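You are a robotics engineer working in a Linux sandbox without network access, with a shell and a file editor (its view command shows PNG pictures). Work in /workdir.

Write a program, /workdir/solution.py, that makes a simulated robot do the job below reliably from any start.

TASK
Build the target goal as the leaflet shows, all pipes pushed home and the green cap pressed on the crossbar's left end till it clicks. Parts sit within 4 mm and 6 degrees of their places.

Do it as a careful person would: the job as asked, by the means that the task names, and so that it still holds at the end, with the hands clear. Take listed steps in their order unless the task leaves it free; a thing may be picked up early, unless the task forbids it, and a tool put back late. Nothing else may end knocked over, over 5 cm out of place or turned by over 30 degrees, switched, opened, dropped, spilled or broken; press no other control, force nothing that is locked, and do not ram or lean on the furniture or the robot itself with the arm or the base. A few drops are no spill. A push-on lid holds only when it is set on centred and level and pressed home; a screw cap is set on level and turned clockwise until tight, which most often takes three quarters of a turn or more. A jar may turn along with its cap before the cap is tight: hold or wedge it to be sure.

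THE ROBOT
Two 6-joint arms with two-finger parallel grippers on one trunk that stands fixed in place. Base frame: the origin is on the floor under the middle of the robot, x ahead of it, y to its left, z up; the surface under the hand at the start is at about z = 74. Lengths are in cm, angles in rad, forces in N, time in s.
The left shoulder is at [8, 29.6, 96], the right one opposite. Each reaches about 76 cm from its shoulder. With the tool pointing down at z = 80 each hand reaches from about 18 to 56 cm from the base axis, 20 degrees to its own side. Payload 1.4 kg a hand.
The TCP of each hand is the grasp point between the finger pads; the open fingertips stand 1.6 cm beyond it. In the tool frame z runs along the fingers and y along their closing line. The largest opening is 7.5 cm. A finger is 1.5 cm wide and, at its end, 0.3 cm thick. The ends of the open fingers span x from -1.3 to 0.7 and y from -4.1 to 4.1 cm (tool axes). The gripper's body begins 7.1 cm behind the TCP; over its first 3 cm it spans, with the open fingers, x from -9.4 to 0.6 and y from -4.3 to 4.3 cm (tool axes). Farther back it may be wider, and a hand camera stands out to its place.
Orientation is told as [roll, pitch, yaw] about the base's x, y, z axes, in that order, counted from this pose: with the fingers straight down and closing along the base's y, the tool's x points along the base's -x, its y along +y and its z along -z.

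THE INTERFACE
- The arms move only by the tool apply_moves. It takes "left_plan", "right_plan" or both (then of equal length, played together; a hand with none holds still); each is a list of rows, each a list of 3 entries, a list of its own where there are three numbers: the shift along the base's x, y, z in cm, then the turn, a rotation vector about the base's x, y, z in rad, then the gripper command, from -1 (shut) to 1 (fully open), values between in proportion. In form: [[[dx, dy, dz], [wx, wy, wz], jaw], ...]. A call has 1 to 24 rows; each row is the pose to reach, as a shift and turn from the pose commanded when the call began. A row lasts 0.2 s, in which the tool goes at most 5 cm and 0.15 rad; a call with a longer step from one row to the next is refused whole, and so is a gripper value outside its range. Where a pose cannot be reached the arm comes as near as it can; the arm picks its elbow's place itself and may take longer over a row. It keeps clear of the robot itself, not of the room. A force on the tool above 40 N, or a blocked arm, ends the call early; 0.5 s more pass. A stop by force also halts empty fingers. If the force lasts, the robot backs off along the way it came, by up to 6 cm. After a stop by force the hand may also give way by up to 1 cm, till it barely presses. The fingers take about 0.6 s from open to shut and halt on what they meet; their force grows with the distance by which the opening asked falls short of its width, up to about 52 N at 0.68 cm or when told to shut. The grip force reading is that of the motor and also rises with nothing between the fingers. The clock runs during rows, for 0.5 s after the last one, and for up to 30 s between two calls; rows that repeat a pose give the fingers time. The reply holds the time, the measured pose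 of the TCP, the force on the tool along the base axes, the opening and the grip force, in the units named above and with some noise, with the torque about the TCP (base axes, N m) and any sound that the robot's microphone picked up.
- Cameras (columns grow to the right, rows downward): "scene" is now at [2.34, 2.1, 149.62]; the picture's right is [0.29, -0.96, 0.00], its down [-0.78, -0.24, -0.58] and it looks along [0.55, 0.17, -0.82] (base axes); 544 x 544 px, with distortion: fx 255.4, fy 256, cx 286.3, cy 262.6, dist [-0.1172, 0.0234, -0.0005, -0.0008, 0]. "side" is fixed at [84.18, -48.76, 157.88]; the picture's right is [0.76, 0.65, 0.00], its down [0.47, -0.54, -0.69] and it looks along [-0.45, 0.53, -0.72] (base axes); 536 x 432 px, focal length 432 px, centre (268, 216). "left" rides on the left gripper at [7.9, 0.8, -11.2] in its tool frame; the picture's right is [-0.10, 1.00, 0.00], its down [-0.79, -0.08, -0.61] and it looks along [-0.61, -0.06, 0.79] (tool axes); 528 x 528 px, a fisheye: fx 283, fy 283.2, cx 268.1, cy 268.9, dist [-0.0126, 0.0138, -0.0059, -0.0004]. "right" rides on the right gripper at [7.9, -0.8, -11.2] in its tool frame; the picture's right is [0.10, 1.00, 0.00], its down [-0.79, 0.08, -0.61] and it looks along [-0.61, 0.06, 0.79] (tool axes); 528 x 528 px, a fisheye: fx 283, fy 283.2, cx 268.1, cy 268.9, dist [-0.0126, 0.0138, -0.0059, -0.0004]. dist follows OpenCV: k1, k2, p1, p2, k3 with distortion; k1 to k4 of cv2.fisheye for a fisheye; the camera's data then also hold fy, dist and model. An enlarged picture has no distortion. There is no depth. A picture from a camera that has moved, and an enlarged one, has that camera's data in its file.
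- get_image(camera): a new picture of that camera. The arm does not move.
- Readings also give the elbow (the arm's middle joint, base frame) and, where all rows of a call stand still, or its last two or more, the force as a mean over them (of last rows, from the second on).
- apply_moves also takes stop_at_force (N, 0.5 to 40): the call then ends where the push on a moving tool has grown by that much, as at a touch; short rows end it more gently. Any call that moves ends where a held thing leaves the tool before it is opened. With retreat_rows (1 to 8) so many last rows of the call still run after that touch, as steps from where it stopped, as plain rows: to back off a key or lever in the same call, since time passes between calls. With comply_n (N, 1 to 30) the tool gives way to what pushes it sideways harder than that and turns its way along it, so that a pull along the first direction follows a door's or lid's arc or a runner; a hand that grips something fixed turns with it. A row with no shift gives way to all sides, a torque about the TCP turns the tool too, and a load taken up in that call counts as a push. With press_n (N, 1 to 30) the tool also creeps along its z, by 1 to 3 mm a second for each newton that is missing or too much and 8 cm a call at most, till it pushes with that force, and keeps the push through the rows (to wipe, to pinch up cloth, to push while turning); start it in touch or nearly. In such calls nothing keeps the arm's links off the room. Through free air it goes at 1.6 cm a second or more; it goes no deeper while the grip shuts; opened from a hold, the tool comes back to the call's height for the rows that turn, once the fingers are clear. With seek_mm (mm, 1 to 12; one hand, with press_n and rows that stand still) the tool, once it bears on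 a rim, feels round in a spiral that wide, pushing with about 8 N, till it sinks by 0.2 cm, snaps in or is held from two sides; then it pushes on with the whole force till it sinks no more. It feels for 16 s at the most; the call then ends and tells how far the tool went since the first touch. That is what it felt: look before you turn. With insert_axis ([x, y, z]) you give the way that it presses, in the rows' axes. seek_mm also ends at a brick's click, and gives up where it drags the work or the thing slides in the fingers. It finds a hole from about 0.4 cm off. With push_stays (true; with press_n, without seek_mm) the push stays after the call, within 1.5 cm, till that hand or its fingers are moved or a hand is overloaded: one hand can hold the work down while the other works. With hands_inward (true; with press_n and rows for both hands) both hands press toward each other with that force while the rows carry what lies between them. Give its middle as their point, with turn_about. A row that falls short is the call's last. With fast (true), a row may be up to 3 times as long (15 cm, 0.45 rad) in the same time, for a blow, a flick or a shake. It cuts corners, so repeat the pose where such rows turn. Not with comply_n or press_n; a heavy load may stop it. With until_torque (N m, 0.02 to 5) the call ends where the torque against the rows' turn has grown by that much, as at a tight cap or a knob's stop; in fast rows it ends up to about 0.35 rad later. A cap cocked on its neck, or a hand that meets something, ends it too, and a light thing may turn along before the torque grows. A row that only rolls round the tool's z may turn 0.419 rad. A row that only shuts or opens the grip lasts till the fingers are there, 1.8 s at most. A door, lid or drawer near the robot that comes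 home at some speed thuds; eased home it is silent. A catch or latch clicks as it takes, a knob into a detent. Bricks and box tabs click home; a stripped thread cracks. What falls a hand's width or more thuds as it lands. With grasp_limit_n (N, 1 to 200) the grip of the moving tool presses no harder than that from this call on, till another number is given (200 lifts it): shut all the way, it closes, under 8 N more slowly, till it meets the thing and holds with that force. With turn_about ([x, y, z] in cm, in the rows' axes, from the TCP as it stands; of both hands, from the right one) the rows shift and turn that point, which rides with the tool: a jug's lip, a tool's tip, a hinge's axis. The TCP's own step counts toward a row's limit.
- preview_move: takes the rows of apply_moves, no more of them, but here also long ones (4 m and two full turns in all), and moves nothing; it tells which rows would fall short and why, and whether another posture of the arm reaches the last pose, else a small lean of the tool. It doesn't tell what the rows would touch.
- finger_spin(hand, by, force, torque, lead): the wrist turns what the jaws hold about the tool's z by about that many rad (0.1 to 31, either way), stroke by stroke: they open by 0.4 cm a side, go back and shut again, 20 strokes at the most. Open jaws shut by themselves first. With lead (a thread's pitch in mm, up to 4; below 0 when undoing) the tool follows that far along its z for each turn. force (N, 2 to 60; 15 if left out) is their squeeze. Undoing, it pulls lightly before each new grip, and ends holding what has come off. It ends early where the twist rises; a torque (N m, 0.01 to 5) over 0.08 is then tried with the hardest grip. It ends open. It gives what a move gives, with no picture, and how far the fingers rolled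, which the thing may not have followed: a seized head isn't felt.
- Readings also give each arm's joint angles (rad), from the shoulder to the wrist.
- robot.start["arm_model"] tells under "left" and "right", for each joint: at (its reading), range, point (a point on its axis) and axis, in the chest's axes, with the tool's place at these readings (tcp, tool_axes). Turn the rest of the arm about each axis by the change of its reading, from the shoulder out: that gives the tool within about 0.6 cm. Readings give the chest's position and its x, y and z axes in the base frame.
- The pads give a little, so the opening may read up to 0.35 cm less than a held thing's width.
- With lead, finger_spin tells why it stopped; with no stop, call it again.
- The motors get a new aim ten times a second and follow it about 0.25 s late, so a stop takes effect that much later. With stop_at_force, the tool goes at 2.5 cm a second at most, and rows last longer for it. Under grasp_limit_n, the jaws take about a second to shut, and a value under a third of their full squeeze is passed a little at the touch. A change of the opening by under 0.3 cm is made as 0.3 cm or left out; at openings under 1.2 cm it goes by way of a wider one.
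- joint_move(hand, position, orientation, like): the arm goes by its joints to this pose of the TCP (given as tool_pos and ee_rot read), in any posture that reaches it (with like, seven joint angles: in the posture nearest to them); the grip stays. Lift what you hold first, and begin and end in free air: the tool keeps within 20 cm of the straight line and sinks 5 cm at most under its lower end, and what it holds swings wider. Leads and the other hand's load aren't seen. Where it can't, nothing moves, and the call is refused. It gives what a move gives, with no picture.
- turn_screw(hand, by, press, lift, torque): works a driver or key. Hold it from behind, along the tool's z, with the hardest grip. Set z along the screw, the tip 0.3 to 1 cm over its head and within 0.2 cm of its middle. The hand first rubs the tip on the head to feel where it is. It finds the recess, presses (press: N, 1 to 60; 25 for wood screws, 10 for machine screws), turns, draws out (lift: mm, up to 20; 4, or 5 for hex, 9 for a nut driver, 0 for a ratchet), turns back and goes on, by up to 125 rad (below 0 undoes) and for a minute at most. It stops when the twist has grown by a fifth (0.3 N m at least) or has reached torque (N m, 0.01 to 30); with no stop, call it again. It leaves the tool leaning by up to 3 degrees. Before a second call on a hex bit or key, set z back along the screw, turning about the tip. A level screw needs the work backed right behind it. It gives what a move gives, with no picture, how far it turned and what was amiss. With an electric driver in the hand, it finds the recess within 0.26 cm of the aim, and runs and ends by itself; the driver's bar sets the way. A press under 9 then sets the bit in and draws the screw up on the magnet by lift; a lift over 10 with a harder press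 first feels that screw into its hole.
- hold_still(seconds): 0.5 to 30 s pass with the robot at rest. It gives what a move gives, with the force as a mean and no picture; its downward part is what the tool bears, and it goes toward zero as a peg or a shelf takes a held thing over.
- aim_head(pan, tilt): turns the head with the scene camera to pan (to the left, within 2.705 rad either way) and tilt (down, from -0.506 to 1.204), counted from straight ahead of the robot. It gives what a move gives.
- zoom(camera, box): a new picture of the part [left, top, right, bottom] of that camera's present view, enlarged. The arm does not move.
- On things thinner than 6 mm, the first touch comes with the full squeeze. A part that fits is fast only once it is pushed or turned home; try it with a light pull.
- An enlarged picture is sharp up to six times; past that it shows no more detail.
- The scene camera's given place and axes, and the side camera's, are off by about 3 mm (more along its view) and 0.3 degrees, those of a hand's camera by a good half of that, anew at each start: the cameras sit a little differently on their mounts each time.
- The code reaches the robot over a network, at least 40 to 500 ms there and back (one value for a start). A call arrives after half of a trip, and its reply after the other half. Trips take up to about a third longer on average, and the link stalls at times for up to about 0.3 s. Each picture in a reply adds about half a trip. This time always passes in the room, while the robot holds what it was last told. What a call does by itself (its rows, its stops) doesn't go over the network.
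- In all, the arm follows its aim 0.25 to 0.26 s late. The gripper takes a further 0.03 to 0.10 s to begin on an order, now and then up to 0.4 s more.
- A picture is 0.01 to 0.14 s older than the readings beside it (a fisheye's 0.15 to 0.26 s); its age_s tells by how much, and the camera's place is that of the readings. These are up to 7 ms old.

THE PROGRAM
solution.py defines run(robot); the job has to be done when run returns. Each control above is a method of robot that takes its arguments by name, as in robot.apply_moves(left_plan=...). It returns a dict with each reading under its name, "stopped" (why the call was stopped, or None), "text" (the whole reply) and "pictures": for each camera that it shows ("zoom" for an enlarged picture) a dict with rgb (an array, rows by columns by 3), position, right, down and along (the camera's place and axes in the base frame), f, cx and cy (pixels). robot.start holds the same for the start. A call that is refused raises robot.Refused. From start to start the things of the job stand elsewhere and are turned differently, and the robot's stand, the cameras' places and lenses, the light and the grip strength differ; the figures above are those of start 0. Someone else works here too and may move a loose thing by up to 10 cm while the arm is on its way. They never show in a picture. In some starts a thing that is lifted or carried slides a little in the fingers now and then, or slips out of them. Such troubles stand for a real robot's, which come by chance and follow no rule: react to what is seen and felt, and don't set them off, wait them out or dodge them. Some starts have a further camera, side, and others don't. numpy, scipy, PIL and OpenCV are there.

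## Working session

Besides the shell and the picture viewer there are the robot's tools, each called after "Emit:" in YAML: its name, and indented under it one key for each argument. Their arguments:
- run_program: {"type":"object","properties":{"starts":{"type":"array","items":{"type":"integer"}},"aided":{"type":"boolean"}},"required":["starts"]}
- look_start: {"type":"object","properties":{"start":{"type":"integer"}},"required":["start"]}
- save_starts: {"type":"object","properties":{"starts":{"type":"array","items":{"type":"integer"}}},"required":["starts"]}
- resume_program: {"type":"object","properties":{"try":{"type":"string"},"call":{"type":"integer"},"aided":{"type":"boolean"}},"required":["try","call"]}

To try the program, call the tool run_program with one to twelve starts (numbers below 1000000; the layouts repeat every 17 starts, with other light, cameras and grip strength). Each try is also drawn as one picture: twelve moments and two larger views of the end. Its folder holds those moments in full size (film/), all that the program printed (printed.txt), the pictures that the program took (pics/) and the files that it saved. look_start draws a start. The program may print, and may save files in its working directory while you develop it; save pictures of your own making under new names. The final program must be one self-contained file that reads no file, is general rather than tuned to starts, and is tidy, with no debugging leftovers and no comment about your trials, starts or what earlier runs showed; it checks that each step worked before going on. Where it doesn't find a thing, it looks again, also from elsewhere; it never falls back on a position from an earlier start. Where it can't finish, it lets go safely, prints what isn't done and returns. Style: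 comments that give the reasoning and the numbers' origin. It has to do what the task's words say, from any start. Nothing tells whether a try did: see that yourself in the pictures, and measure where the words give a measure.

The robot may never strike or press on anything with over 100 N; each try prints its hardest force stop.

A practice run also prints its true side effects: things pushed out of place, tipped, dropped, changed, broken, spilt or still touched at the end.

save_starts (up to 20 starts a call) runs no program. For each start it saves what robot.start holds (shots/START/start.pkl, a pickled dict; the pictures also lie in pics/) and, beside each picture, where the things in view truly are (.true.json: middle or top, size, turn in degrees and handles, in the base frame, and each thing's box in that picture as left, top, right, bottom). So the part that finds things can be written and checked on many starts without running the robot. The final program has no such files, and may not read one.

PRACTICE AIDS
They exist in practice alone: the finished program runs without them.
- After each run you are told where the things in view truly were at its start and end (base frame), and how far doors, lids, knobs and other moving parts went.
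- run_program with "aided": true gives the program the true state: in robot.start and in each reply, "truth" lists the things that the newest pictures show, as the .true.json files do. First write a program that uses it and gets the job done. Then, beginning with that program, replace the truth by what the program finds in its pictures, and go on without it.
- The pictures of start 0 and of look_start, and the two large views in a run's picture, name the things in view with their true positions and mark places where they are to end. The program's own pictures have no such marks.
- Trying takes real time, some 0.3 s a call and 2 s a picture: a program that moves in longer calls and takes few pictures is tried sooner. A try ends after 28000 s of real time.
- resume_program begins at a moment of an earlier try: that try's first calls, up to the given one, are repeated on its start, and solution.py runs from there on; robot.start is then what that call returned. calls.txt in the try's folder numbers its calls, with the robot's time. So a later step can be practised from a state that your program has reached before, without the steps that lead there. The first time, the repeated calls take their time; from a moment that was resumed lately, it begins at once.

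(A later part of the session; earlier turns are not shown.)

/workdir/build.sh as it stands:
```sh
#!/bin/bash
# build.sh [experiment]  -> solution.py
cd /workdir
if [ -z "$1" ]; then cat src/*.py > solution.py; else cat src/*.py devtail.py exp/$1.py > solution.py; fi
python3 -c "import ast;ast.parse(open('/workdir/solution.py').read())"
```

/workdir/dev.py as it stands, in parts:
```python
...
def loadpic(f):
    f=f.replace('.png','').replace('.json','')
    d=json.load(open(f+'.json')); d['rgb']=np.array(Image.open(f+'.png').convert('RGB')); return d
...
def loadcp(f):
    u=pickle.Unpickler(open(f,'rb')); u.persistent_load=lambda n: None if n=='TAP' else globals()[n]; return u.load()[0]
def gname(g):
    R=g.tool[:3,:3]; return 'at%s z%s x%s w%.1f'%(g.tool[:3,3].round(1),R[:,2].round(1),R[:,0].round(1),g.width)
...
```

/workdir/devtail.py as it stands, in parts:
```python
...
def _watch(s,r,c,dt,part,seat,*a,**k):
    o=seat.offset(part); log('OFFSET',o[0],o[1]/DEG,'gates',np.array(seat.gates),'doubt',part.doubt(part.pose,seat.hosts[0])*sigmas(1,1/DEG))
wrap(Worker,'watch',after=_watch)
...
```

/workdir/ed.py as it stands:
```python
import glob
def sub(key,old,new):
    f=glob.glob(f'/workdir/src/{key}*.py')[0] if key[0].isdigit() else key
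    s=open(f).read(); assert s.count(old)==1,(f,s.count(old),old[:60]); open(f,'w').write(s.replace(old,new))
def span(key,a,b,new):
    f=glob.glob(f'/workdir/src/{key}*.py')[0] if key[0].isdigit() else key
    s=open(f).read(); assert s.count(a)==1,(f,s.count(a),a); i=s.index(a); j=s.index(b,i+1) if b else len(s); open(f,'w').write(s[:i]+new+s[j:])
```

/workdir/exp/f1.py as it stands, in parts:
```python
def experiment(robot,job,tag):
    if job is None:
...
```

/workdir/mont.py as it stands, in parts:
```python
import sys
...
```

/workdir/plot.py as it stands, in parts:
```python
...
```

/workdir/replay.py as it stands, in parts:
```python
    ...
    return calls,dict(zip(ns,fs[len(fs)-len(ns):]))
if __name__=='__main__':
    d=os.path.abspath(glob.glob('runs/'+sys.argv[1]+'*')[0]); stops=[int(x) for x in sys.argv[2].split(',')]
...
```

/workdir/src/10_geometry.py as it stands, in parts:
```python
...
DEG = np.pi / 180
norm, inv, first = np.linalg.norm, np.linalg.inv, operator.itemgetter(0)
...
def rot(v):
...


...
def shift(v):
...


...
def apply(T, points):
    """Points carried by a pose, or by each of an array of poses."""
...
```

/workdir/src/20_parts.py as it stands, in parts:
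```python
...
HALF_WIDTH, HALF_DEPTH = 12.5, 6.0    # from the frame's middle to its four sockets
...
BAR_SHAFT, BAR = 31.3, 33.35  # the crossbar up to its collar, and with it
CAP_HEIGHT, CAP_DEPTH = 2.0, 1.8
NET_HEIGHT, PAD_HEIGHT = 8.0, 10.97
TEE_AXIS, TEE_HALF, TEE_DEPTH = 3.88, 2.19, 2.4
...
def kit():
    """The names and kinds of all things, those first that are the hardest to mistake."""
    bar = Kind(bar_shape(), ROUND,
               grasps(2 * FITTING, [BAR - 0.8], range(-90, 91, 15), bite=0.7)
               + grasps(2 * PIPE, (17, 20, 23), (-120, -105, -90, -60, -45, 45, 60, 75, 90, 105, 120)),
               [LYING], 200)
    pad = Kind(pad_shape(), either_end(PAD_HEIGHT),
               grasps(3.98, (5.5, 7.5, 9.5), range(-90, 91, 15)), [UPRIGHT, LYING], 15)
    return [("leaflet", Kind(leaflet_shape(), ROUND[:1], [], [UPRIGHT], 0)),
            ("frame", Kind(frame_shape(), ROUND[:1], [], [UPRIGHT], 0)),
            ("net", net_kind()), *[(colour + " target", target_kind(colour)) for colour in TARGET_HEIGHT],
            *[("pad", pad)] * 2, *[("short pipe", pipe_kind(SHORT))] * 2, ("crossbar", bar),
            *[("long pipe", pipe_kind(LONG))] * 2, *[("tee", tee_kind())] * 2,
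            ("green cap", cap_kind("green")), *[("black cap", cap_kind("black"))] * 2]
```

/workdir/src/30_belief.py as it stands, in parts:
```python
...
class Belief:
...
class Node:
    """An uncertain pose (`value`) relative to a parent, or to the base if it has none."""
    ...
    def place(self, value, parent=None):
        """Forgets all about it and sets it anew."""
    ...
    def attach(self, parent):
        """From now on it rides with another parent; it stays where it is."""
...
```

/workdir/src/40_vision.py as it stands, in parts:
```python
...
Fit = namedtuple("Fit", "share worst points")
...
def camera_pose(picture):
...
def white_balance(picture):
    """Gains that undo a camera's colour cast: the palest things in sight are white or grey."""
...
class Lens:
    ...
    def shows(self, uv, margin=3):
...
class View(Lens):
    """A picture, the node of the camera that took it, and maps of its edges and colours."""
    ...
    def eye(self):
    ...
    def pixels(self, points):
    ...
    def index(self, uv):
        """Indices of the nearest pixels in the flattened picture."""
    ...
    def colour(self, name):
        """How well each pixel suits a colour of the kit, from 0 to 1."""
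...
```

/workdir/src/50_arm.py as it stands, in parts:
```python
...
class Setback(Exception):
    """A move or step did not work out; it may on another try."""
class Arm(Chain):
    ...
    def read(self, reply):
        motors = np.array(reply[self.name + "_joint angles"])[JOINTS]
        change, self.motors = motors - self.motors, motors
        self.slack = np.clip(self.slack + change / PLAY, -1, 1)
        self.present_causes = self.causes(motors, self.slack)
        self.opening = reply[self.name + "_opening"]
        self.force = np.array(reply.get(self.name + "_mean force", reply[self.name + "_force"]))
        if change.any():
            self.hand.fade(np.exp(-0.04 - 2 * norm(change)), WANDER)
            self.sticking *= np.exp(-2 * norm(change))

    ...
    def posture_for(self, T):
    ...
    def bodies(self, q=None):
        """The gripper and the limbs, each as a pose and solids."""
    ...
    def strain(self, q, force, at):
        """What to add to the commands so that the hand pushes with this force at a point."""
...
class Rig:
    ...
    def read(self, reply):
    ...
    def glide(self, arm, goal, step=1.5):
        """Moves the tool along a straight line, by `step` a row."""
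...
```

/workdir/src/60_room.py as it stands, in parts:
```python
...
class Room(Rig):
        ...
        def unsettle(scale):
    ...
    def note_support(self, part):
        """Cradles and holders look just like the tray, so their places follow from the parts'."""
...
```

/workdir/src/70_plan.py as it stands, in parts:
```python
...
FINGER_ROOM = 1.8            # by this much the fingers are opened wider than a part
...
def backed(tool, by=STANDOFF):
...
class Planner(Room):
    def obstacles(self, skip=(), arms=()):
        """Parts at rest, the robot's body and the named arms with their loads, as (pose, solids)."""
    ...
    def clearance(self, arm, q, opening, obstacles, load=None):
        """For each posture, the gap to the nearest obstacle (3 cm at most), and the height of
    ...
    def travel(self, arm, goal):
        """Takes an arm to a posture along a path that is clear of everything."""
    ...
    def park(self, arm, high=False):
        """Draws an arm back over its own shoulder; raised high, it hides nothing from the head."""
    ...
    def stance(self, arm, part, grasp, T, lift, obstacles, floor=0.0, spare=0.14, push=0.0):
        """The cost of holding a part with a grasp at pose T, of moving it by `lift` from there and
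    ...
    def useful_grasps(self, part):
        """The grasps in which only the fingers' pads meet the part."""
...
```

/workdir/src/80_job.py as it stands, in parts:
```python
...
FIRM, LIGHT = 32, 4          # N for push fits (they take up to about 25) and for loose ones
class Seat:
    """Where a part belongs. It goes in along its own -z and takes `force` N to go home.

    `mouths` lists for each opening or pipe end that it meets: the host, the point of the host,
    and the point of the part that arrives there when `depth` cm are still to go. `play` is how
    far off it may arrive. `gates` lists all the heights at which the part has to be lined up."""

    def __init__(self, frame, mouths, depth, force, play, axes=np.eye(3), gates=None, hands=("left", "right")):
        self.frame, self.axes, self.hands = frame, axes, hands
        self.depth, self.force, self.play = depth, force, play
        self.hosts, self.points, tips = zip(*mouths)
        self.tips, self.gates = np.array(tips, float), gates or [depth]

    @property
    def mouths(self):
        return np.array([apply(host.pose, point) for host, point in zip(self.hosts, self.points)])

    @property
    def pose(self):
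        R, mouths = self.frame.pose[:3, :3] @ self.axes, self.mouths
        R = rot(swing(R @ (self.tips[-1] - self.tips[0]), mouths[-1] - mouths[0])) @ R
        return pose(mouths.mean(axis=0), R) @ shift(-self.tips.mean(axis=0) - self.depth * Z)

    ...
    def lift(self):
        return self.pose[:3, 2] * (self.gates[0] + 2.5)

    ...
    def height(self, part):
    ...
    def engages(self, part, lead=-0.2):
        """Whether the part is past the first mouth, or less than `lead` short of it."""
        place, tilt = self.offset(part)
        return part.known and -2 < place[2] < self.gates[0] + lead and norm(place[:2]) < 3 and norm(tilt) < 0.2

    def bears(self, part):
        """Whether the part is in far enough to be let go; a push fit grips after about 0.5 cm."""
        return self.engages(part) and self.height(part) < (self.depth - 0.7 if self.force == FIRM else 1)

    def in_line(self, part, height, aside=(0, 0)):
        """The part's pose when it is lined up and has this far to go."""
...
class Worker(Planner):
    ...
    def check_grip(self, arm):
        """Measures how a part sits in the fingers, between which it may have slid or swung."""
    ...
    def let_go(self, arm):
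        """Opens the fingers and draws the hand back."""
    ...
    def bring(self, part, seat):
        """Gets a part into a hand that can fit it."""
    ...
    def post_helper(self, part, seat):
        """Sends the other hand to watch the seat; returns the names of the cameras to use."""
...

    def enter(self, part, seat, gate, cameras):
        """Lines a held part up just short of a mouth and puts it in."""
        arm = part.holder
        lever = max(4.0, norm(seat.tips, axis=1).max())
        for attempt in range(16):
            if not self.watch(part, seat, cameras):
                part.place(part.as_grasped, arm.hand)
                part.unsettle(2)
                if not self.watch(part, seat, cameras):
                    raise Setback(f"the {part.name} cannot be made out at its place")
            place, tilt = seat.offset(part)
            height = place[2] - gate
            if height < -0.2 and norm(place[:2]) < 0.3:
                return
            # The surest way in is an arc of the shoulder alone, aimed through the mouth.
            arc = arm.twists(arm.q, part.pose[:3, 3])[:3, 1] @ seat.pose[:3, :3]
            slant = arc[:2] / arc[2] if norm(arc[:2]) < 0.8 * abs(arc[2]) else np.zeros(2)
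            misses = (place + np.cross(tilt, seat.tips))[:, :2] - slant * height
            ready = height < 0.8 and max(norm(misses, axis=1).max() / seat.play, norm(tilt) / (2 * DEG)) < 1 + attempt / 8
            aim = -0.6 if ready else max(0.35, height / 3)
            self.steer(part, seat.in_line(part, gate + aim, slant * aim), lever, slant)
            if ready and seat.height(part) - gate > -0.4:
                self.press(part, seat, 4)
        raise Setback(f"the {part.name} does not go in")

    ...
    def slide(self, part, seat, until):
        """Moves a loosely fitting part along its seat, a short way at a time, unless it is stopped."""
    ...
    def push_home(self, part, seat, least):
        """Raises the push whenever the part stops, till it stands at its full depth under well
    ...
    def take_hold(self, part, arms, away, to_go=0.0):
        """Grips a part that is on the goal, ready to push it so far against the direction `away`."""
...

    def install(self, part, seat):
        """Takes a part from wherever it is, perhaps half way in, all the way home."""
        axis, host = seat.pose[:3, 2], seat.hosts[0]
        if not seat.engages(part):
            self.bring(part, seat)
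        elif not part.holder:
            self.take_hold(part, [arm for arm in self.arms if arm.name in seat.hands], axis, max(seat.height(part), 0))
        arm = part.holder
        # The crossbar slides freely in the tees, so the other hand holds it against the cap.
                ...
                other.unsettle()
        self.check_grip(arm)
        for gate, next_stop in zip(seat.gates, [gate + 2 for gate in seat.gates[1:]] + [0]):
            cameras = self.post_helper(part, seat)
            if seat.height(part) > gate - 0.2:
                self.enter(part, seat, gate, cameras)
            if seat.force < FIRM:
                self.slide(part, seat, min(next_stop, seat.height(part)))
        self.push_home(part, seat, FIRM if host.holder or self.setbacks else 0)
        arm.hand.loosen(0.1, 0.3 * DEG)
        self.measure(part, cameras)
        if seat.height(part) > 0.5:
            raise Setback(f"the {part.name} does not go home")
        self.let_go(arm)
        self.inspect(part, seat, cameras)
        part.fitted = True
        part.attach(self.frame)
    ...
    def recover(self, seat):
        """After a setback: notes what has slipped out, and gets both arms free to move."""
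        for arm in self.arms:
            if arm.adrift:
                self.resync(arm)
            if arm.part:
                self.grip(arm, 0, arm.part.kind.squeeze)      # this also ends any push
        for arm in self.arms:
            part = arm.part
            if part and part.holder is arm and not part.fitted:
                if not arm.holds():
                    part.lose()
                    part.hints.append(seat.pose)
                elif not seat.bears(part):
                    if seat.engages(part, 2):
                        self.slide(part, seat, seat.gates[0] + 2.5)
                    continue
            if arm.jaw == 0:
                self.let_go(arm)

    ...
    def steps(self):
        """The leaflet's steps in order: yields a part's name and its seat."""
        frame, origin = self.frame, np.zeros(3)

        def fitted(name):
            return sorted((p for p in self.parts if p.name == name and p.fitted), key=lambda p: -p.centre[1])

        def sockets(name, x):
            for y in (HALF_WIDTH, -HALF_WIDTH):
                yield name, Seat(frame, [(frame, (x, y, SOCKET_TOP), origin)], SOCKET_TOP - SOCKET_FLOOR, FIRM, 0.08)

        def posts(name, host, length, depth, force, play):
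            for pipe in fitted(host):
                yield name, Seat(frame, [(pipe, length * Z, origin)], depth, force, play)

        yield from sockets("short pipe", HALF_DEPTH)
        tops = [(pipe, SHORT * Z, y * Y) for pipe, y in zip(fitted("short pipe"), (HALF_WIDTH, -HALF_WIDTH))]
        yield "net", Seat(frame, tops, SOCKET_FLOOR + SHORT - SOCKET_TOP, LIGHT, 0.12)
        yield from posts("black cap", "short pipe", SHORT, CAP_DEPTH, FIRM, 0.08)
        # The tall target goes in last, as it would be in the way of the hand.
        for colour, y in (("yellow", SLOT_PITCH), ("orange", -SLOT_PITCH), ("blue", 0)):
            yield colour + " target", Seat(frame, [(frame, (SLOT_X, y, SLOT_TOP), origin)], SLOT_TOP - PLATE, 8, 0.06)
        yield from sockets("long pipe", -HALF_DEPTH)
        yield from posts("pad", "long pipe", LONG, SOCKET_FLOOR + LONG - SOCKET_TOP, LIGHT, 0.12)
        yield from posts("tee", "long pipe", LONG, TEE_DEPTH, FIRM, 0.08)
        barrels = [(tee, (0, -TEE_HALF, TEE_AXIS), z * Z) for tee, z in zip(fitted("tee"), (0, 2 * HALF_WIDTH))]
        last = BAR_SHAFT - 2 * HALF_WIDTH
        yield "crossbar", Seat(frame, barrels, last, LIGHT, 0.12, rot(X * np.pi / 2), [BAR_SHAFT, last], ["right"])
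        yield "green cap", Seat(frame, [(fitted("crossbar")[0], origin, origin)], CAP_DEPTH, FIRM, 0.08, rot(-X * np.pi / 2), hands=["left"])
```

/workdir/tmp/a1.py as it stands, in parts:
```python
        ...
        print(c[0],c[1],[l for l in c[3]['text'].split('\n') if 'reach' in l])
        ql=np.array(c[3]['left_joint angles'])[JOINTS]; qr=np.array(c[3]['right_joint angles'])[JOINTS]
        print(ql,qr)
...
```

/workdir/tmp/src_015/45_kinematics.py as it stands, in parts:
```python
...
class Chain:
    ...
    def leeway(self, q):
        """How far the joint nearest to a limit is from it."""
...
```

Emit:
resume_program:
  try: "016_start15"
  call: 231
  aided: true

```text
start 15: the program ran to its end; ended at 460 s after 7 calls; force stops 0; side effects: none; picture: runs/017_start15/film.png
truly, at the start (base frame, cm): goal frame middle [44.0, -4.6, 76.9], turned -102.0 degrees; long pipe middle [26.3, 22.6, 76.9], turned -90.0 degrees; short pipe middle [44.8, 22.6, 76.9], turned -90.0 degrees; post pad middle [39.5, 40.4, 79.5], turned -161.0 degrees; tee fitting middle [21.8, -28.0, 77.3], turned -90.0 degrees; slip cap middle [36.3, -28.0, 75.7], turned -90.0 degrees; long pipe middle [26.3, 17.1, 76.9], turned -90.0 degrees; short pipe middle [44.8, 17.1, 76.9], turned -90.0 degrees; post pad middle [41.8, 33.5, 80.1], turned -90.0 degrees; tee fitting middle [29.3, -28.0, 77.3], turned -90.0 degrees; slip cap middle [42.3, -28.0, 75.7], turned -90.0 degrees; net panel middle [38.5, -52.9, 78.0], turned 1.0 degrees; yellow target middle [34.8, -36.5, 78.4], turned -90.0 degrees; blue target middle [44.8, -36.5, 80.4], turned -90.0 degrees; orange target middle [24.8, -36.5, 78.4], turned -90.0 degrees; crossbar middle [34.8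, 28.1, 76.9], turned -90.0 degrees
truly, at the end (base frame, cm): goal frame middle [44.0, -4.6, 76.9], turned -102.0 degrees; long pipe middle [35.5, -15.5, 85.4], turned 176.0 degrees; short pipe middle [44.8, 22.6, 76.9], turned -90.0 degrees; post pad middle [39.5, 40.4, 79.5], turned -161.0 degrees; tee fitting middle [35.5, -15.4, 94.2], turned -102.0 degrees; slip cap middle [36.3, -28.0, 75.7], turned -90.0 degrees; long pipe middle [40.8, 8.9, 85.4], turned -166.0 degrees; short pipe middle [44.8, 17.1, 76.9], turned -90.0 degrees; post pad middle [41.8, 33.5, 80.1], turned -90.0 degrees; tee fitting middle [40.7, 8.8, 94.2], turned -102.0 degrees; slip cap middle [42.3, -28.0, 75.7], turned -90.0 degrees; net panel middle [38.5, -52.9, 78.0], turned 1.0 degrees; yellow target middle [34.8, -36.5, 78.4], turned -90.0 degrees; blue target middle [44.8, -36.5, 80.4], turned -90.0 degrees; orange target middle [24.8, -36.5, 78.4], turned -90.0 degrees; crossbar middle [34.8, 28.1, 76.9], turned -90.0 degrees
 line 1686, in route
    raise Setback(f"no way to bring the {part.name} to its place")
<run_path>.Setback: no way to bring the crossbar to its place
```

```bash
cd /workdir && cat > tmp/a2.py <<'EOF'
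from dev import *
job=loadcp('runs/016_start15/cp_0231.pkl')
for p,(n,k) in zip(job.parts,kit()): p.kind=k
_si=Seat.__init__
Seat.__init__=lambda s,f,m,*a,**k:_si(s,f,m,*a,**k) if m else None
for name,seat in job.steps():
    if name=='crossbar': break
part=[p for p in job.parts if p.name=='crossbar'][0]
ob=job.obstacles(skip=[part]); arm=job.right
for g in job.useful_grasps(part):
    if g.width<2.5: continue
    tools=seat.pose@part.kind.twins@g.tool
    way=np.linspace(0*seat.lift,seat.lift,10)
    q=arm.posture_for(np.stack([shift(by)@tools for by in way]+[backed(tools)],1))
    lee=arm.leeway(q).min(axis=1)
    r=job.clearance(arm,q.reshape(-1,6),g.width+FINGER_ROOM,ob).reshape(24,-1,2).min(axis=1)
    r2=job.clearance(arm,q.reshape(-1,6),g.width,ob).reshape(24,-1,2).min(axis=1)
    k=np.argsort(-lee)[:4]
    print(gname(g),lee[k].round(2),r[k,0].round(2),r2[k,0].round(2),job.stance(arm,part,g,seat.pose,seat.lift,ob)[0])
EOF
python3 - < tmp/a2.py; ls shots | tr '\n' ' '; ls shots/0 shots/0/pics
```

```text
at[ 0.7  0.  32.8] z[-1.  0. -0.] x[-0.  0.  1.] w2.8 [ 0.02 -0.05 -0.08 -0.1 ] [0.95 0.95 0.95 0.95] [0.46 0.46 0.46 0.46] inf
at[ 0.6  0.  32.9] z[-1.   0.  -0.3] x[-0.3  0.   1. ] w2.8 [-0.1  -0.13 -0.24 -0.34] [0.95 0.95 0.95 0.95] [0.45 0.45 0.45 0.45] inf
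at[ 0.5  0.  33.1] z[-0.9  0.  -0.5] x[-0.5  0.   0.9] w2.8 [-0.28 -0.29 -0.46 -0.5 ] [1. 1. 1. 1.] [0.5 0.5 0.5 0.5] inf
at[ 0.4  0.  33.2] z[-0.7  0.  -0.7] x[-0.7  0.   0.7] w2.8 [-0.48 -0.48 -0.67 -0.69] [1.05 1.05 1.06 1.06] [0.58 0.58 0.58 0.58] inf
at[ 0.2  0.  33.3] z[-0.5  0.  -0.9] x[-0.9  0.   0.5] w2.8 [-0.67 -0.69 -0.82 -0.83] [0.97 0.97 0.15 0.97] [0.48 0.48 0.15 0.48] inf
at[-0.   0.  33.3] z[-0.3  0.  -1. ] x[-1.   0.   0.3] w2.8 [-0.68 -0.7  -0.87 -0.89] [-0.23 -1.14  0.94  0.94] [-0.23 -1.14  0.44  0.43] inf
at[-0.2  0.  33.3] z[ 0.  0. -1.] x[-1.  0.  0.] w2.8 [-0.9  -0.93 -0.96 -0.97] [ 0.96  0.96 -2.33  0.96] [ 0.46  0.46 -2.33  0.46] inf
at[-0.4  0.  33.2] z[ 0.3  0.  -1. ] x[-1.   0.  -0.3] w2.8 [-0.68 -0.69 -0.7  -0.72] [0.98 0.97 0.98 0.97] [0.38 0.38 0.38 0.38] inf
at[-0.5  0.  33.1] z[ 0.5  0.  -0.9] x[-0.9  0.  -0.5] w2.8 [-0.4  -0.41 -0.43 -0.48] [0.89 0.89 0.89 0.89] [0.27 0.27 0.27 0.27] inf
at[-0.6  0.  32.9] z[ 0.7  0.  -0.7] x[-0.7  0.  -0.7] w2.8 [-0.05 -0.08 -0.09 -0.17] [0.86 0.86 0.86 0.86] [0.23 0.23 0.23 0.23] inf
at[-0.7  0.  32.7] z[ 0.9  0.  -0.5] x[-0.5  0.  -0.9] w2.8 [0.29 0.22 0.1  0.08] [0.89 0.89 0.89 0.89] [0.27 0.26 0.27 0.26] 1.2453098434600787
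at[-0.7  0.  32.5] z[ 1.   0.  -0.3] x[-0.3  0.  -1. ] w2.8 [0.13 0.11 0.11 0.1 ] [0.97 0.97 0.98 0.97] [0.38 0.38 0.38 0.38] inf
at[-0.7  0.  32.4] z[ 1.  0. -0.] x[-0.  0. -1.] w2.8 [ 0.03 -0.06 -0.14 -0.16] [1.11 1.11 1.11 1.11] [0.57 0.57 0.57 0.57] inf
0 1 10 11 12 13 14 15 16 2 3 4 5 6 7 8 9 shots/0:
pics
start.pkl

shots/0/pics:
000_left.json
000_left.png
000_left.true.json
000_right.json
000_right.png
000_right.true.json
000_scene.json
000_scene.png
000_scene.true.json
000_side.json
000_side.png
000_side.true.json
```

```bash
cd /workdir && cat > tmp/e2.py <<'EOF'
from ed import *
span('80','    `mouths` lists for each opening','    @property\n    def mouths','''    `mouths` lists for each opening or pipe end that it meets: the host, the point of the host,
    and the point of the part that arrives there when `depth` cm are still to go. `play` is how
    far off it may arrive. `halfway` is a seat on its way in, where it rests for a new grasp."""

    def __init__(self, frame, mouths, depth, force, play, axes=np.eye(3), hands=("left", "right"), halfway=None):
        self.frame, self.axes, self.hands, self.halfway = frame, axes, hands, halfway
        self.depth, self.force, self.play = depth, force, play
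        self.hosts, self.points, tips = zip(*mouths)
        self.tips = np.array(tips, float)
        self.entry = depth + np.ptp(self.tips[:, 2])     # the way to go at the very first mouth

''')
sub('80','(self.gates[0] + 2.5)','(self.entry + 2.5)')
sub('80','self.gates[0] + lead','self.entry + lead')
sub('80','seat.gates[0] + 2.5','seat.entry + 2.5')
sub('80','''        return self.engages(part) and self.height(part) < (self.depth - 0.7 if self.force == FIRM else 1)
''','''        enough = self.depth - 0.7 if self.force == FIRM else 1.5
        return self.engages(part) and (self.halfway or self).height(part) < enough
''')
span('80','    def install(self, part, seat):','        self.push_home(part, seat, FIRM','''    def insert(self, part, seat):
        """Takes a part from wherever it is, perhaps half way in, as far into a seat as it goes freely.
        Returns the names of the cameras that show it there."""
        axis, host = seat.pose[:3, 2], seat.hosts[0]
        if not seat.engages(part):
            self.bring(part, seat)
        elif not part.holder:
            self.take_hold(part, [arm for arm in self.arms if arm.name in seat.hands], axis, max(seat.height(part), 0))
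        arm = part.holder
        # The crossbar slides freely in the tees, so the other hand holds it against the cap.
        if host.name == "crossbar" and not host.holder:
            self.take_hold(host, [self.other(arm)], -axis)
        if not seat.engages(part):
            if not host.holder:
                self.park(self.other(arm))
            self.travel(arm, arm.posture_for(shift(seat.lift) @ seat.pose @ inv(part.value)))
        for other in self.known:
            if other.parent is self.frame:
                other.unsettle()
        self.check_grip(arm)
        cameras = self.post_helper(part, seat)
        if seat.height(part) > seat.depth - 0.2:
            self.enter(part, seat, cameras)
        if seat.force < FIRM:
            self.slide(part, seat, 0)
        return cameras

    def install(self, part, seat):
        """Takes a part all the way home, and checks that it stays there."""
        if seat.halfway and not seat.engages(part):
            self.insert(part, seat.halfway)
            if not seat.bears(part):
                raise Setback(f"the {part.name} sticks")
            self.let_go(part.holder)
        cameras = self.insert(part, seat)
        arm, host = part.holder, seat.hosts[0]
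''')
sub('80','def enter(self, part, seat, gate, cameras):','def enter(self, part, seat, cameras):')
sub('80','height = place[2] - gate','height = place[2] - seat.depth')
sub('80','gate + aim','seat.depth + aim')
sub('80','seat.height(part) - gate > -0.4','seat.height(part) > seat.depth - 0.4')
span('80','        barrels = [','        yield "green cap"','''        # No one grasp spans the crossbar's whole way, so it is let go where it balances in the right tee.
        (left, right), mouth, along = fitted("tee"), (0, -TEE_HALF, TEE_AXIS), rot(X * np.pi / 2)
        halfway = Seat(frame, [(right, mouth, origin)], BAR_BALANCE + TEE_HALF, LIGHT, 0.12, along, ["right"])
        barrels = [(left, mouth, origin), (right, mouth, 2 * HALF_WIDTH * Z)]
        yield "crossbar", Seat(frame, barrels, BAR_SHAFT - 2 * HALF_WIDTH, LIGHT, 0.12, along, ["right"], halfway)
''')
sub('80','hands=["left"])','["left"])')
sub('20','(17, 20, 23)','(14, 17, 23, 26)')
sub('20','CAP_HEIGHT, CAP_DEPTH = 2.0','BAR_BALANCE = 17.5           # the collar draws its centre of mass off the middle\nCAP_HEIGHT, CAP_DEPTH = 2.0')
sub('devtail.py',"'gates',np.array(seat.gates)","'gates',seat.depth")
EOF
python3 - < tmp/e2.py && ./build.sh f2; python3 -c "
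import json
t=json.load(open('shots/0/pics/000_side.true.json')); print(type(t)); print(json.dumps(t)[:900])"; cat tmp/f1.py | head -40; ls runs | tail -22
```

```text
<class 'dict'>
{"time_s": 0.0, "things": [{"name": "goal frame", "centre": [54.4, 10.5, 76.9], "size": [27.9, 14.9, 5.9], "yaw": -85.0, "tilt": 0, "foot_top_z": [74.0, 79.9], "box": [279, 206, 391, 321]}, {"name": "long pipe", "centre": [36.3, 37.6, 76.9], "size": [2.1, 2.1, 17.0], "yaw": -90.0, "tilt": 90, "foot_top_z": [75.7, 78.0], "box": [313, 156, 365, 188]}, {"name": "short pipe", "centre": [54.8, 37.6, 76.9], "size": [2.1, 2.1, 13.0], "yaw": -90.0, "tilt": 90, "foot_top_z": [75.7, 78.0], "box": [372, 186, 419, 215]}, {"name": "post pad", "centre": [35.1, 54.7, 79.5], "size": [4.0, 4.0, 11.0], "yaw": -30.0, "tilt": 0, "foot_top_z": [74.0, 85.0], "box": [359, 117, 378, 153]}, {"name": "tee fitting", "centre": [31.8, -13.0, 77.3], "size": [4.4, 3.0, 5.4], "yaw": -90.0, "tilt": 0, "foot_top_z": [74.6, 80.0], "box": [187, 254, 209, 279]}, {"name": "slip cap", "centre": [46.3, -13.0, 75.7], "size": [2
from dev import *
names={'goal frame':'frame','post pad':'pad','tee fitting':'tee','slip cap':'black cap','net panel':'net'}
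class R: pass
def test(s,verbose=False):
    d=f'runs/014_start{s}'; r=R(); r.start=pickle.load(open(d+'/start.pkl','rb')); job=Worker(r)
    calls,_=pickle.load(open(d+'/calls.pkl','rb'))
    job.read([c for c in calls if c[1]=='aim_head'][-1][3])
    views=[]
    for f in sorted(glob.glob(d+'/pics/*zoom.png')):
        p=loadpic(f); views.append(View(p,Node(job.belief,camera_pose(p),sigmas((.3,.3,.5),.3*DEG)),job.balances['scene']))
    p=loadpic([f for f in sorted(glob.glob(d+'/pics/*scene.png')) if abs(json.load(open(f[:-3]+'json'))['along'][1])<.1][-1]); wide=[View(p,Node(job.belief,camera_pose(p),sigmas((.3,.3,.5),.3*DEG)),job.balances['scene'])]
    L=[]; sup=job.suppose
    def g(part,T,view):
        x=sup(part,T,view); L.append((x,part.centre)); return x
    job.suppose=g; out=[]
    se=job.search; res={}
    def h(part,views,least):
        L.clear(); se(part,views,least); ok=part.known
        tr=[np.array(x['centre']) for x in r.start['truth'] if names.get(x['name'],x['name'])==part.name] or [part.centre]
        e=lambda c:min(norm(c-x) for x in tr)
        LL=L[:-1] if ok else L
        good=[(i,x) for i,(x,c) in enumerate(LL) if e(c)<2.4]; bad=[x for x,c in LL if e(c)>=2.4]
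        res[part]=('%s%s%s r%d %d/%d'%('' if ok and e(part.centre)<2.4 else '!!','*' if least<.5 else '',part.name[:3]+(' z%+.0f %s'%(part.pose[0,2],np.array([x for x,c in L]).round(2)) if part.name=='crossbar' else ''),good[0][0] if good else -1,100*max([x for i,x in good]+[0]),100*max(bad+[0])))
    job.search=h; t=time.time(); job.search(job.leaflet,wide,.5); job.search_all(job.pieces,views); out=list(res.values())+['%.0fs'%(time.time()-t)]
    print(s,' | '.join(out),flush=True)
    ims=[]
    for v in views:
        b=job.blockers(v.camera); ims.append(overlay(v,[Edges(v,p,[x[1:] for x in b if x[0] is not p]) for p in job.known],k=1))
    Image.fromarray(np.hstack(ims)).save(f'tmp/f{s}.png')
for s in sys.argv[1:]: test(int(s))
008_start10
009_start15
009_start7
010_start7
011_start10
012_start10
013_start10
014_start17
014_start20
014_start21
014_start22
014_start24
014_start28
014_start29
014_start30
014_start32
014_start33
015_start10
015_start15
016_start15
016_start7
017_start15
```

```bash
cd /workdir && for d in runs/01[456]*; do echo $d $(grep -E "search (green|leaflet|frame|crossbar) .*True" $d/log.txt | head -4 | sed -e 's/.*search//' -e 's/ z .*//' -e 's/True//'); done; python3 - <<'EOF'
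import json,glob
for s in range(17):
    L={}
    for f in glob.glob(f'shots/{s}/pics/*.true.json'):
        for t in json.load(open(f))['things']: L[(t['name'],tuple(t['centre']))]=t
    print(s,len(L),[(k[0][:5],k[1][:2]) for k in L if k[0] in('goal frame','crossbar','post pad','net panel') or 'green' in k[0] or 'leaf' in k[0] or 'end' in k[0]])
EOF
```

```text
runs/014_start17
runs/014_start20
runs/014_start21
runs/014_start22
runs/014_start24
runs/014_start28
runs/014_start29
runs/014_start30
runs/014_start32
runs/014_start33
runs/015_start10 leaflet [76.12 -9.88 86.94] frame [45.6 -5.96 76.8 ] crossbar [45.44 28.61 76.61] green cap [ 60.28 -26.4 75.29]
runs/015_start15 leaflet [65.07 -4.62 86.95] frame [43.59 -4.94 76.78] crossbar [34.86 27.71 76.32] green cap [ 56.4 -32.57 75.28]
runs/016_start15 leaflet [64.56 -4.56 86.94] frame [43.25 -4.79 76.77] crossbar [34.49 27.77 76.5 ] green cap [ 56.03 -32.45 75.25]
runs/016_start7 leaflet [85.34 -4.53 86.92] frame [57.27 -5.82 76.88] crossbar [53.74 28.37 76.71] green cap [ 75.02 -32.61 75.21]
0 16 [('goal ', (54.4, 10.5)), ('post ', (35.1, 54.7)), ('post ', (56.9, 49.9)), ('net p', (44.8, -28.5)), ('cross', (44.8, 43.1))]
1 16 [('goal ', (45.8, -0.6)), ('post ', (48.4, 45.8)), ('post ', (32.0, 39.2)), ('net p', (43.9, -45.5)), ('cross', (41.0, 32.8))]
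2 16 [('goal ', (38.0, -0.7)), ('post ', (34.5, 38.7)), ('post ', (49.6, 47.0)), ('net p', (40.7, -45.5)), ('cross', (39.4, 32.2))]
3 16 [('goal ', (46.4, -9.9)), ('post ', (39.0, 34.7)), ('post ', (29.2, 35.0)), ('net p', (50.9, -56.2)), ('cross', (44.8, 23.1))]
4 16 [('goal ', (43.9, -10.4)), ('post ', (52.3, 36.9)), ('post ', (48.5, 28.7)), ('net p', (44.3, -56.6)), ('cross', (39.1, 22.3))]
5 16 [('goal ', (37.6, -4.9)), ('post ', (24.0, 35.1)), ('post ', (43.1, 34.5)), ('net p', (36.2, -51.2)), ('cross', (36.2, 28.8))]
6 16 [('goal ', (46.9, -5.8)), ('post ', (41.5, 41.3)), ('post ', (40.3, 33.1)), ('net p', (39.8, -43.5)), ('cross', (38.3, 27.8))]
7 16 [('goal ', (58.7, -6.1)), ('post ', (39.6, 34.8)), ('post ', (44.8, 42.0)), ('net p', (54.8, -43.5)), ('cross', (54.8, 28.1))]
8 16 [('goal ', (44.8, -5.4)), ('post ', (46.1, 42.3)), ('post ', (38.5, 40.8)), ('net p', (44.8, -43.5)), ('cross', (44.6, 26.6))]
9 16 [('goal ', (55.1, -5.2)), ('post ', (38.1, 32.9)), ('post ', (59.1, 40.7)), ('net p', (49.8, -43.5)), ('cross', (51.6, 27.2))]
10 16 [('goal ', (46.0, -6.0)), ('post ', (32.5, 34.3)), ('post ', (42.4, 34.8)), ('net p', (44.8, -43.5)), ('cross', (45.9, 28.7))]
11 16 [('goal ', (44.1, -4.6)), ('post ', (24.4, 34.9)), ('post ', (35.9, 41.3)), ('net p', (39.8, -43.5)), ('cross', (39.8, 28.1))]
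12 16 [('goal ', (53.6, 9.9)), ('post ', (42.7, 57.4)), ('post ', (50.2, 57.1)), ('net p', (44.8, -28.5)), ('cross', (45.0, 43.5))]
13 16 [('goal ', (40.5, -4.7)), ('post ', (31.2, 40.9)), ('post ', (45.0, 33.9)), ('net p', (39.8, -43.5)), ('cross', (39.8, 28.1))]
14 16 [('goal ', (46.5, 4.9)), ('post ', (38.3, 51.3)), ('post ', (49.7, 52.3)), ('net p', (44.8, -33.5)), ('cross', (47.2, 37.8))]
15 16 [('goal ', (44.0, -4.6)), ('post ', (39.5, 40.4)), ('post ', (41.8, 33.5)), ('net p', (38.5, -52.9)), ('cross', (34.8, 28.1))]
16 16 [('goal ', (54.8, -5.1)), ('post ', (36.9, 33.7)), ('post ', (51.8, 41.7)), ('net p', (49.2, -50.3)), ('cross', (49.8, 28.1))]
```

```bash
cd /workdir && cat > tmp/g1.py <<'EOF'
from dev import *
out={}
for s in range(17):
    L={}
    for f in glob.glob(f'shots/{s}/pics/*.true.json'):
        for t in json.load(open(f))['things']: L[(t['name'],tuple(t['centre']))]=t
    fr=[t for t in L.values() if t['name']=='goal frame'][0]
    res=[]
    for cam in('side','scene','right','left'):
        f=f'shots/{s}/pics/000_{cam}.png'
        if not os.path.exists(f): continue
        p=loadpic(f); b=Belief(); v=View(p,Node(b,camera_pose(p),np.zeros(6)),white_balance(p))
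        P=np.array(list(itertools.product(np.arange(14,96,.5),np.arange(-72,72,.5),[75.3])))
        F=pose((*fr['centre'][:2],74),rot(Z*(fr['yaw']+90)*DEG)); l=apply(inv(F),P)
        P=P[~((np.abs(l[:,0])<10)&(np.abs(l[:,1])<16))&~((P[:,0]>fr['centre'][0]+12)&(np.abs(P[:,1]-fr['centre'][1])<18))]
        uv=v.pixels(P); g=cv2.GaussianBlur(v.colour('green'),(0,0),2).ravel()[v.index(uv)]*v.shows(uv)
        k=g.argmax(); res.append((cam[:2],P[k,:2].tolist(),round(float(g[k]),2)))
    print(s,fr['centre'][:2],res)
EOF
python3 - < tmp/g1.py
```

```text
0 [54.4, 10.5] [('si', [57.0, -11.0], 1.0), ('sc', [57.0, -11.0], 0.91), ('ri', [44.5, 8.5], 0.04), ('le', [58.5, -11.0], 1.0)]
1 [45.8, -0.6] [('si', [63.0, -27.0], 1.0), ('sc', [63.0, -26.5], 0.97), ('ri', [65.0, -27.0], 0.55), ('le', [59.5, -23.5], 0.99)]
2 [38.0, -0.7] [('si', [53.5, -26.0], 1.0), ('sc', [55.0, -28.0], 0.64), ('ri', [83.5, 44.5], 0.02), ('le', [51.0, -23.5], 1.0)]
3 [46.4, -9.9] [('si', [58.5, -32.0], 1.0), ('sc', [59.5, -33.5], 0.98), ('ri', [60.0, -33.5], 1.0), ('le', [36.5, -8.0], 1.0)]
4 [43.9, -10.4] [('si', [51.5, -32.0], 0.97), ('sc', [52.0, -32.5], 0.8), ('ri', [53.5, -32.0], 0.92), ('le', [53.5, -31.5], 1.0)]
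5 [37.6, -4.9] [('si', [50.5, -33.0], 1.0), ('sc', [51.0, -33.5], 0.97), ('ri', [52.0, -35.0], 1.0), ('le', [51.5, -35.0], 1.0)]
6 [46.9, -5.8] [('si', [60.5, -30.0], 1.0), ('sc', [59.5, -29.0], 0.91), ('ri', [69.0, -24.0], 0.0), ('le', [63.0, -29.0], 0.98)]
7 [58.7, -6.1] [('si', [77.0, -33.5], 1.0), ('sc', [76.0, -32.5], 0.82), ('ri', [69.0, 4.5], 0.01), ('le', [75.5, -31.0], 0.71)]
8 [44.8, -5.4] [('si', [68.0, -30.5], 1.0), ('sc', [67.5, -30.0], 0.89), ('ri', [14.0, -72.0], 0.0), ('le', [68.5, -35.0], 0.97)]
9 [55.1, -5.2] [('si', [64.0, -33.0], 1.0), ('sc', [64.0, -33.5], 0.97), ('ri', [65.0, -34.0], 1.0), ('le', [62.5, -29.5], 0.98)]
10 [46.0, -6.0] [('si', [61.0, -26.0], 1.0), ('sc', [76.0, -24.0], 0.01), ('ri', [77.5, -27.5], 0.71), ('le', [59.5, -25.0], 1.0)]
11 [44.1, -4.6] [('si', [54.5, -27.0], 0.75), ('sc', [54.0, -27.5], 0.96), ('ri', [55.0, -27.0], 1.0), ('le', [52.5, -26.5], 1.0)]
12 [53.6, 9.9] [('si', [67.0, -15.0], 0.99), ('sc', [67.0, -16.0], 0.94), ('ri', [44.5, 15.0], 0.95), ('le', [45.5, 19.0], 0.89)]
13 [40.5, -4.7] [('si', [50.5, -26.0], 1.0), ('sc', [92.0, 18.5], 0.79), ('ri', [70.5, -23.0], 0.0), ('le', [29.0, -10.0], 1.0)]
14 [46.5, 4.9] [('si', [67.0, -20.0], 1.0), ('sc', [66.5, -20.0], 0.92), ('ri', [51.5, 20.5], 0.01), ('le', [63.5, -16.0], 0.88)]
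15 [44.0, -4.6] [('si', [57.0, -32.5], 1.0), ('sc', [57.0, -33.0], 0.98), ('ri', [64.5, -23.0], 0.0), ('le', [59.5, -38.0], 0.99)]
16 [54.8, -5.1] [('si', [63.0, -27.5], 0.99), ('sc', [64.0, -29.0], 0.9), ('ri', [44.5, 2.0], 0.98), ('le', [64.5, -23.0], 0.92)]
```

```bash
cd /workdir && cat > dry.py <<'EOF'
"""kinematic dry run of the planner on true layouts"""
from dev import *
GREEN=[(57,-11),(63,-27),(53.5,-26),(59,-32.5),(52,-32),(50.5,-33),(60,-30),(76.5,-33),(68,-30.5),(64,-33),(61,-26),(54.5,-27),(67,-15.5),(50.5,-26),(67,-20),(57,-32.5),(63,-28)]
NAMES={'goal frame':'frame','post pad':'pad','tee fitting':'tee','slip cap':'black cap','net panel':'net'}
class R:
    class Refused(Exception): pass
class Dry(Worker):
    def setq(s,arm,q): arm.read({arm.name+'_joint angles':np.insert(q,2,0),arm.name+'_opening':arm.opening,arm.name+'_force':[0,0,0]}); arm.command=arm.motors
    def follow(s,arm,post):
        post=np.atleast_2d(post); s.rows+=len(post); s.setq(arm,post[-1])
    def send(s,*a,**k): pass
    def grip(s,arm,opening,squeeze=200): arm.jaw=min(opening,7.5); arm.opening=arm.jaw or s.w
    def close(s,arm,part,grasp): s.w=grasp.width-.1; Worker.close(s,arm,part,grasp)
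    def snap(s,*a): return None
    def orient(s,*a): return {}
    def locate(s,*a): return Fit(1,1,100)
    def review(s,v): pass
    def watch(s,*a): return True
    def enter(s,part,seat,cameras): s.glide(part.holder,seat.in_line(part,seat.depth-.5)@inv(part.value))
    def push_home(s,part,seat,least):
        s.glide(part.holder,seat.in_line(part,0)@inv(part.value))
        if b:=seat.hosts[0].holder:
            a=part.holder; res=[]
            for F in (16,24,32):
                push,at=-F*seat.pose[:3,2],part.pose[:3,3]
                qa,qb=a.q+a.strain(a.q,push,at),b.q+b.strain(b.q,-push,at)
                res.append(round(float(s.clearance(a,qa[None],3,b.bodies(qb))[0,0]),1))
            s.note('GAP%s lee%.2f/%.2f zl%s zr%s'%(res,a.leeway(qa),b.leeway(qb),a.hand.pose[:3,2].round(1),b.hand.pose[:3,2].round(1)))
    def note(s,t): s.out.append(t)
    def route(s,part,seat):
        t=time.time(); r=Worker.route(s,part,seat)
        s.note(r[0]+(r[1].name[0].upper() if r[0]=='pick' else '')+('(%.0fs)'%(time.time()-t) if time.time()-t>3 else '')+(gname(r[2]) if s.verbose and r[0] in('pick','pass') else '')); return r
    def post_helper(s,part,seat):
        r=Worker.post_helper(s,part,seat)
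        if 'scene' in r: s.note('NOHELPER')
        return r
def make(n,verbose=False):
    r=R(); r.start=pickle.load(open(f'shots/{n}/start.pkl','rb')); job=Dry(r); job.rows=0; job.out=[]; job.verbose=verbose
    for a in job.arms: a.value=a.value*0
    L={}
    for f in glob.glob(f'shots/{n}/pics/*.true.json'):
        for t in json.load(open(f))['things']: L[(t['name'],tuple(t['centre']))]=t
    def put(name,T):
        p=[p for p in job.parts if p.name==name and not p.known][0]; p.place(T); p.known=True; job.note_support(p)
    for t in L.values():
        c=np.array(t['centre']);Rz=rot(Z*(t['yaw']+90)*DEG)
        put(NAMES.get(t['name'],t['name']),pose(c,Rz@rot(-Y*90*DEG))@shift(-Z*t['size'][2]/2) if t['tilt']>45 else pose((c[0],c[1],t['foot_top_z'][0]),Rz))
    put('green cap',shift((*GREEN[n],74)))
    f=job.frame.pose[:3,3]; put('leaflet',shift((f[0]+(14 if n==15 else 18),f[1],74)))
    for a in job.arms: job.setq(a,np.array([-0.15,-0.6,1.9,1.2,np.pi/2,0]))
    return job
def go(job,n,hook=None):
    res=[]
    for i,(name,seat) in enumerate(job.steps()):
        job.out=[]; t=time.time()
        like=[p for p in job.parts if p.name==name and not p.fitted]
        part=min(like,key=lambda p:norm(p.centre-seat.mouths[0]))
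        if hook: hook(job,i,part,seat)
        try: job.install(part,seat)
        except Setback as e:
            job.note('!!!! %s'%e)
            for a in job.arms: a.part=None; a.jaw=a.opening=4; job.setq(a,np.array([-0.15,-0.6,1.9,1.2,np.pi/2,0]))
            for p in job.parts: p.holder=None
            part.place(seat.pose); part.fitted=True; part.attach(job.frame)
        res.append('%d%s:'%(i,name[0])+' '.join(job.out).replace('pickL fit','L').replace('pickR fit','R'))
    print(n,' | '.join(res),flush=True)
if __name__=='__main__':
    for n in sys.argv[1:]: go(make(int(n)),int(n))
EOF
time (python3 - 0 1 2 3 4 5 6 7 < dry.py > tmp/d1.txt 2>&1 & python3 - 8 9 10 11 12 13 14 15 16 < dry.py > tmp/d2.txt 2>&1; wait); cat tmp/d1.txt tmp/d2.txt | sed -e 's/pick//g' -e 's/ fit//g'
```

```text
0 0s:L NOHELPER | 1s:L pass | 2n:R pass | 3b:R put L NOHELPER | 4b:R pass pass | 5y:L | 6o:R NOHELPER | 7b:R | 8l:L | 9l:L | 10p:L NOHELPER | 11p:L | 12t:L | 13t:L | 14c:L pass | 15g:R pass NOHELPER GAP[-0.1, -1.6, -0.8] lee0.81/0.65 zl[ 0.5  0.  -0.9] zr[ 0.5  0.8 -0.4]
1 0s:L | 1s:L pass | 2n:R | 3b:R put L NOHELPER | 4b:R | 5y:R NOHELPER | 6o:R | 7b:R | 8l:L | 9l:L | 10p:L NOHELPER | 11p:L | 12t:R | 13t:L | 14c:R | 15g:R pass pass put L NOHELPER GAP[2.1, 2.5, 1.7] lee0.19/0.92 zl[ 0.2 -0.8 -0.5] zr[ 0.5  0.6 -0.6]
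2 0s:L | 1s:L | 2n:R | 3b:R | 4b:R | 5y:R NOHELPER | 6o:R | 7b:R | 8l:L pass | 9l:L | 10p:L | 11p:L | 12t:R | 13t:R | 14c:L pass | 15g:R pass pass pass NOHELPER GAP[2.0, -1.3, -1.4] lee0.94/0.71 zl[ 0.5 -0.1 -0.9] zr[ 0.3  0.7 -0.7]
3 0s:R | 1s:L pass | 2n:R | 3b:R pass pass | 4b:R NOHELPER | 5y:R NOHELPER | 6o:R NOHELPER | 7b:R | 8l:L | 9l:R | 10p:L | 11p:R | 12t:R NOHELPER | 13t:R NOHELPER | 14c:L pass | 15g:R pass NOHELPER GAP[-5.3, -6.1, -6.9] lee0.81/1.14 zl[ 0.5 -0.2 -0.9] zr[ 0.6  0.3 -0.7]
4 0s:L | 1s:R NOHELPER | 2n:R | 3b:R | 4b:R NOHELPER | 5y:R NOHELPER | 6o:R | 7b:R | 8l:R | 9l:L | 10p:L | 11p:L | 12t:R NOHELPER | 13t:R | 14c:L(3s) pass | 15g:R pass pass put L NOHELPER GAP[1.3, 2.0, 2.1] lee0.29/0.87 zl[ 0.4 -0.9 -0.3] zr[ 0.5  0.5 -0.7]
5 0s:L | 1s:L pass | 2n:R | 3b:R | 4b:R NOHELPER | 5y:R NOHELPER | 6o:R | 7b:R | 8l:L pass | 9l:L pass | 10p:L | 11p:L | 12t:R | 13t:R put R | 14c:R | 15g:!!!! no way to bring the green cap to its place
6 0s:L | 1s:L pass | 2n:R pass | 3b:R put L | 4b:R | 5y:R NOHELPER | 6o:R | 7b:R | 8l:R | 9l:L | 10p:L NOHELPER | 11p:L | 12t:R | 13t:R | 14c:R | 15g:R pass NOHELPER GAP[-3.8, -4.8, -5.7] lee1.06/0.86 zl[ 0.7 -0.  -0.7] zr[ 0.4  0.5 -0.8]
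7 0s:L pass | 1s:L pass | 2n:R | 3b:R pass pass | 4b:R pass pass | 5y:R NOHELPER | 6o:R NOHELPER | 7b:R | 8l:L | 9l:R | 10p:L | 11p:L put R NOHELPER | 12t:R put L | 13t:R NOHELPER | 14c:L pass | 15g:!!!! no way to bring the green cap to its place
8 0s:L | 1s:L pass | 2n:R | 3b:R put L | 4b:R | 5y:R NOHELPER | 6o:R NOHELPER | 7b:R | 8l:L | 9l:R | 10p:L | 11p:L | 12t:R | 13t:R NOHELPER | 14c:L pass | 15g:!!!! no way to bring the green cap to its place
9 0s:L pass | 1s:L pass | 2n:R | 3b:R pass pass | 4b:R NOHELPER | 5y:R NOHELPER | 6o:R NOHELPER | 7b:R | 8l:L | 9l:R | 10p:L | 11p:L !!!! the pad is not home | 12t:R | 13t:R NOHELPER | 14c:L pass | 15g:R pass NOHELPER GAP[-6.4, -7.9, -7.7] lee1.00/0.82 zl[ 0.7  0.  -0.7] zr[ 0.6  0.5 -0.6]
10 0s:L | 1s:L pass | 2n:R | 3b:R put L | 4b:R | 5y:R NOHELPER | 6o:R NOHELPER | 7b:R | 8l:L | 9l:R | 10p:L | 11p:L !!!! the pad is not home | 12t:R | 13t:R NOHELPER | 14c:L pass | 15g:R pass NOHELPER GAP[-3.8, -4.8, -5.7] lee1.00/0.95 zl[ 0.7 -0.1 -0.7] zr[ 0.5  0.5 -0.8]
11 0s:L | 1s:L pass | 2n:R pass | 3b:R put L | 4b:R NOHELPER | 5y:R NOHELPER | 6o:R | 7b:R | 8l:R | 9l:L | 10p:L | 11p:L | 12t:R | 13t:R | 14c:R | 15g:R put L NOHELPER GAP[2.3, 3.0, 0.3] lee0.17/0.98 zl[-0.1 -0.9 -0.5] zr[ 0.5  0.5 -0.8]
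12 0s:L | 1s:L pass | 2n:R | 3b:R pass pass | 4b:R | 5y:L pass pass | 6o:R | 7b:R | 8l:L | 9l:L | 10p:L NOHELPER | 11p:L | 12t:L | 13t:R | 14c:L pass | 15g:!!!! no way to bring the green cap to its place
13 0s:L | 1s:L pass | 2n:R | 3b:R | 4b:R | 5y:R NOHELPER | 6o:R | 7b:R | 8l:R | 9l:L | 10p:L NOHELPER | 11p:L | 12t:R | 13t:R | 14c:R | 15g:R put L NOHELPER GAP[3.0, 3.0, 3.0] lee0.16/0.64 zl[-0.1 -0.9 -0.5] zr[ 0.3  0.6 -0.7]
14 0s:L | 1s:L pass | 2n:R | 3b:R put L | 4b:R NOHELPER | 5y:R NOHELPER | 6o:R | 7b:R | 8l:L | 9l:L | 10p:L NOHELPER | 11p:L | 12t:L | 13t:R | 14c:L pass | 15g:!!!! no way to bring the green cap to its place
15 0s:L | 1s:R | 2n:R | 3b:R put L | 4b:R NOHELPER | 5y:R NOHELPER | 6o:R | 7b:R | 8l:L | 9l:L | 10p:L NOHELPER | 11p:L | 12t:R | 13t:R put R | 14c:L pass | 15g:R pass pass pass pass pass pass pass !!!! no grasp of the green cap suits its place
16 0s:L pass | 1s:L pass | 2n:R | 3b:R pass pass | 4b:R put R NOHELPER | 5y:R NOHELPER | 6o:R NOHELPER | 7b:R | 8l:L | 9l:R | 10p:L | 11p:L !!!! the pad is not home | 12t:R | 13t:R NOHELPER | 14c:L pass | 15g:R pass NOHELPER GAP[-6.3, -7.9, -7.6] lee1.01/0.82 zl[ 0.7  0.  -0.7] zr[ 0.6  0.5 -0.6]
real	5m3.869s
user	9m34.498s
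sys	0m0.433s
```

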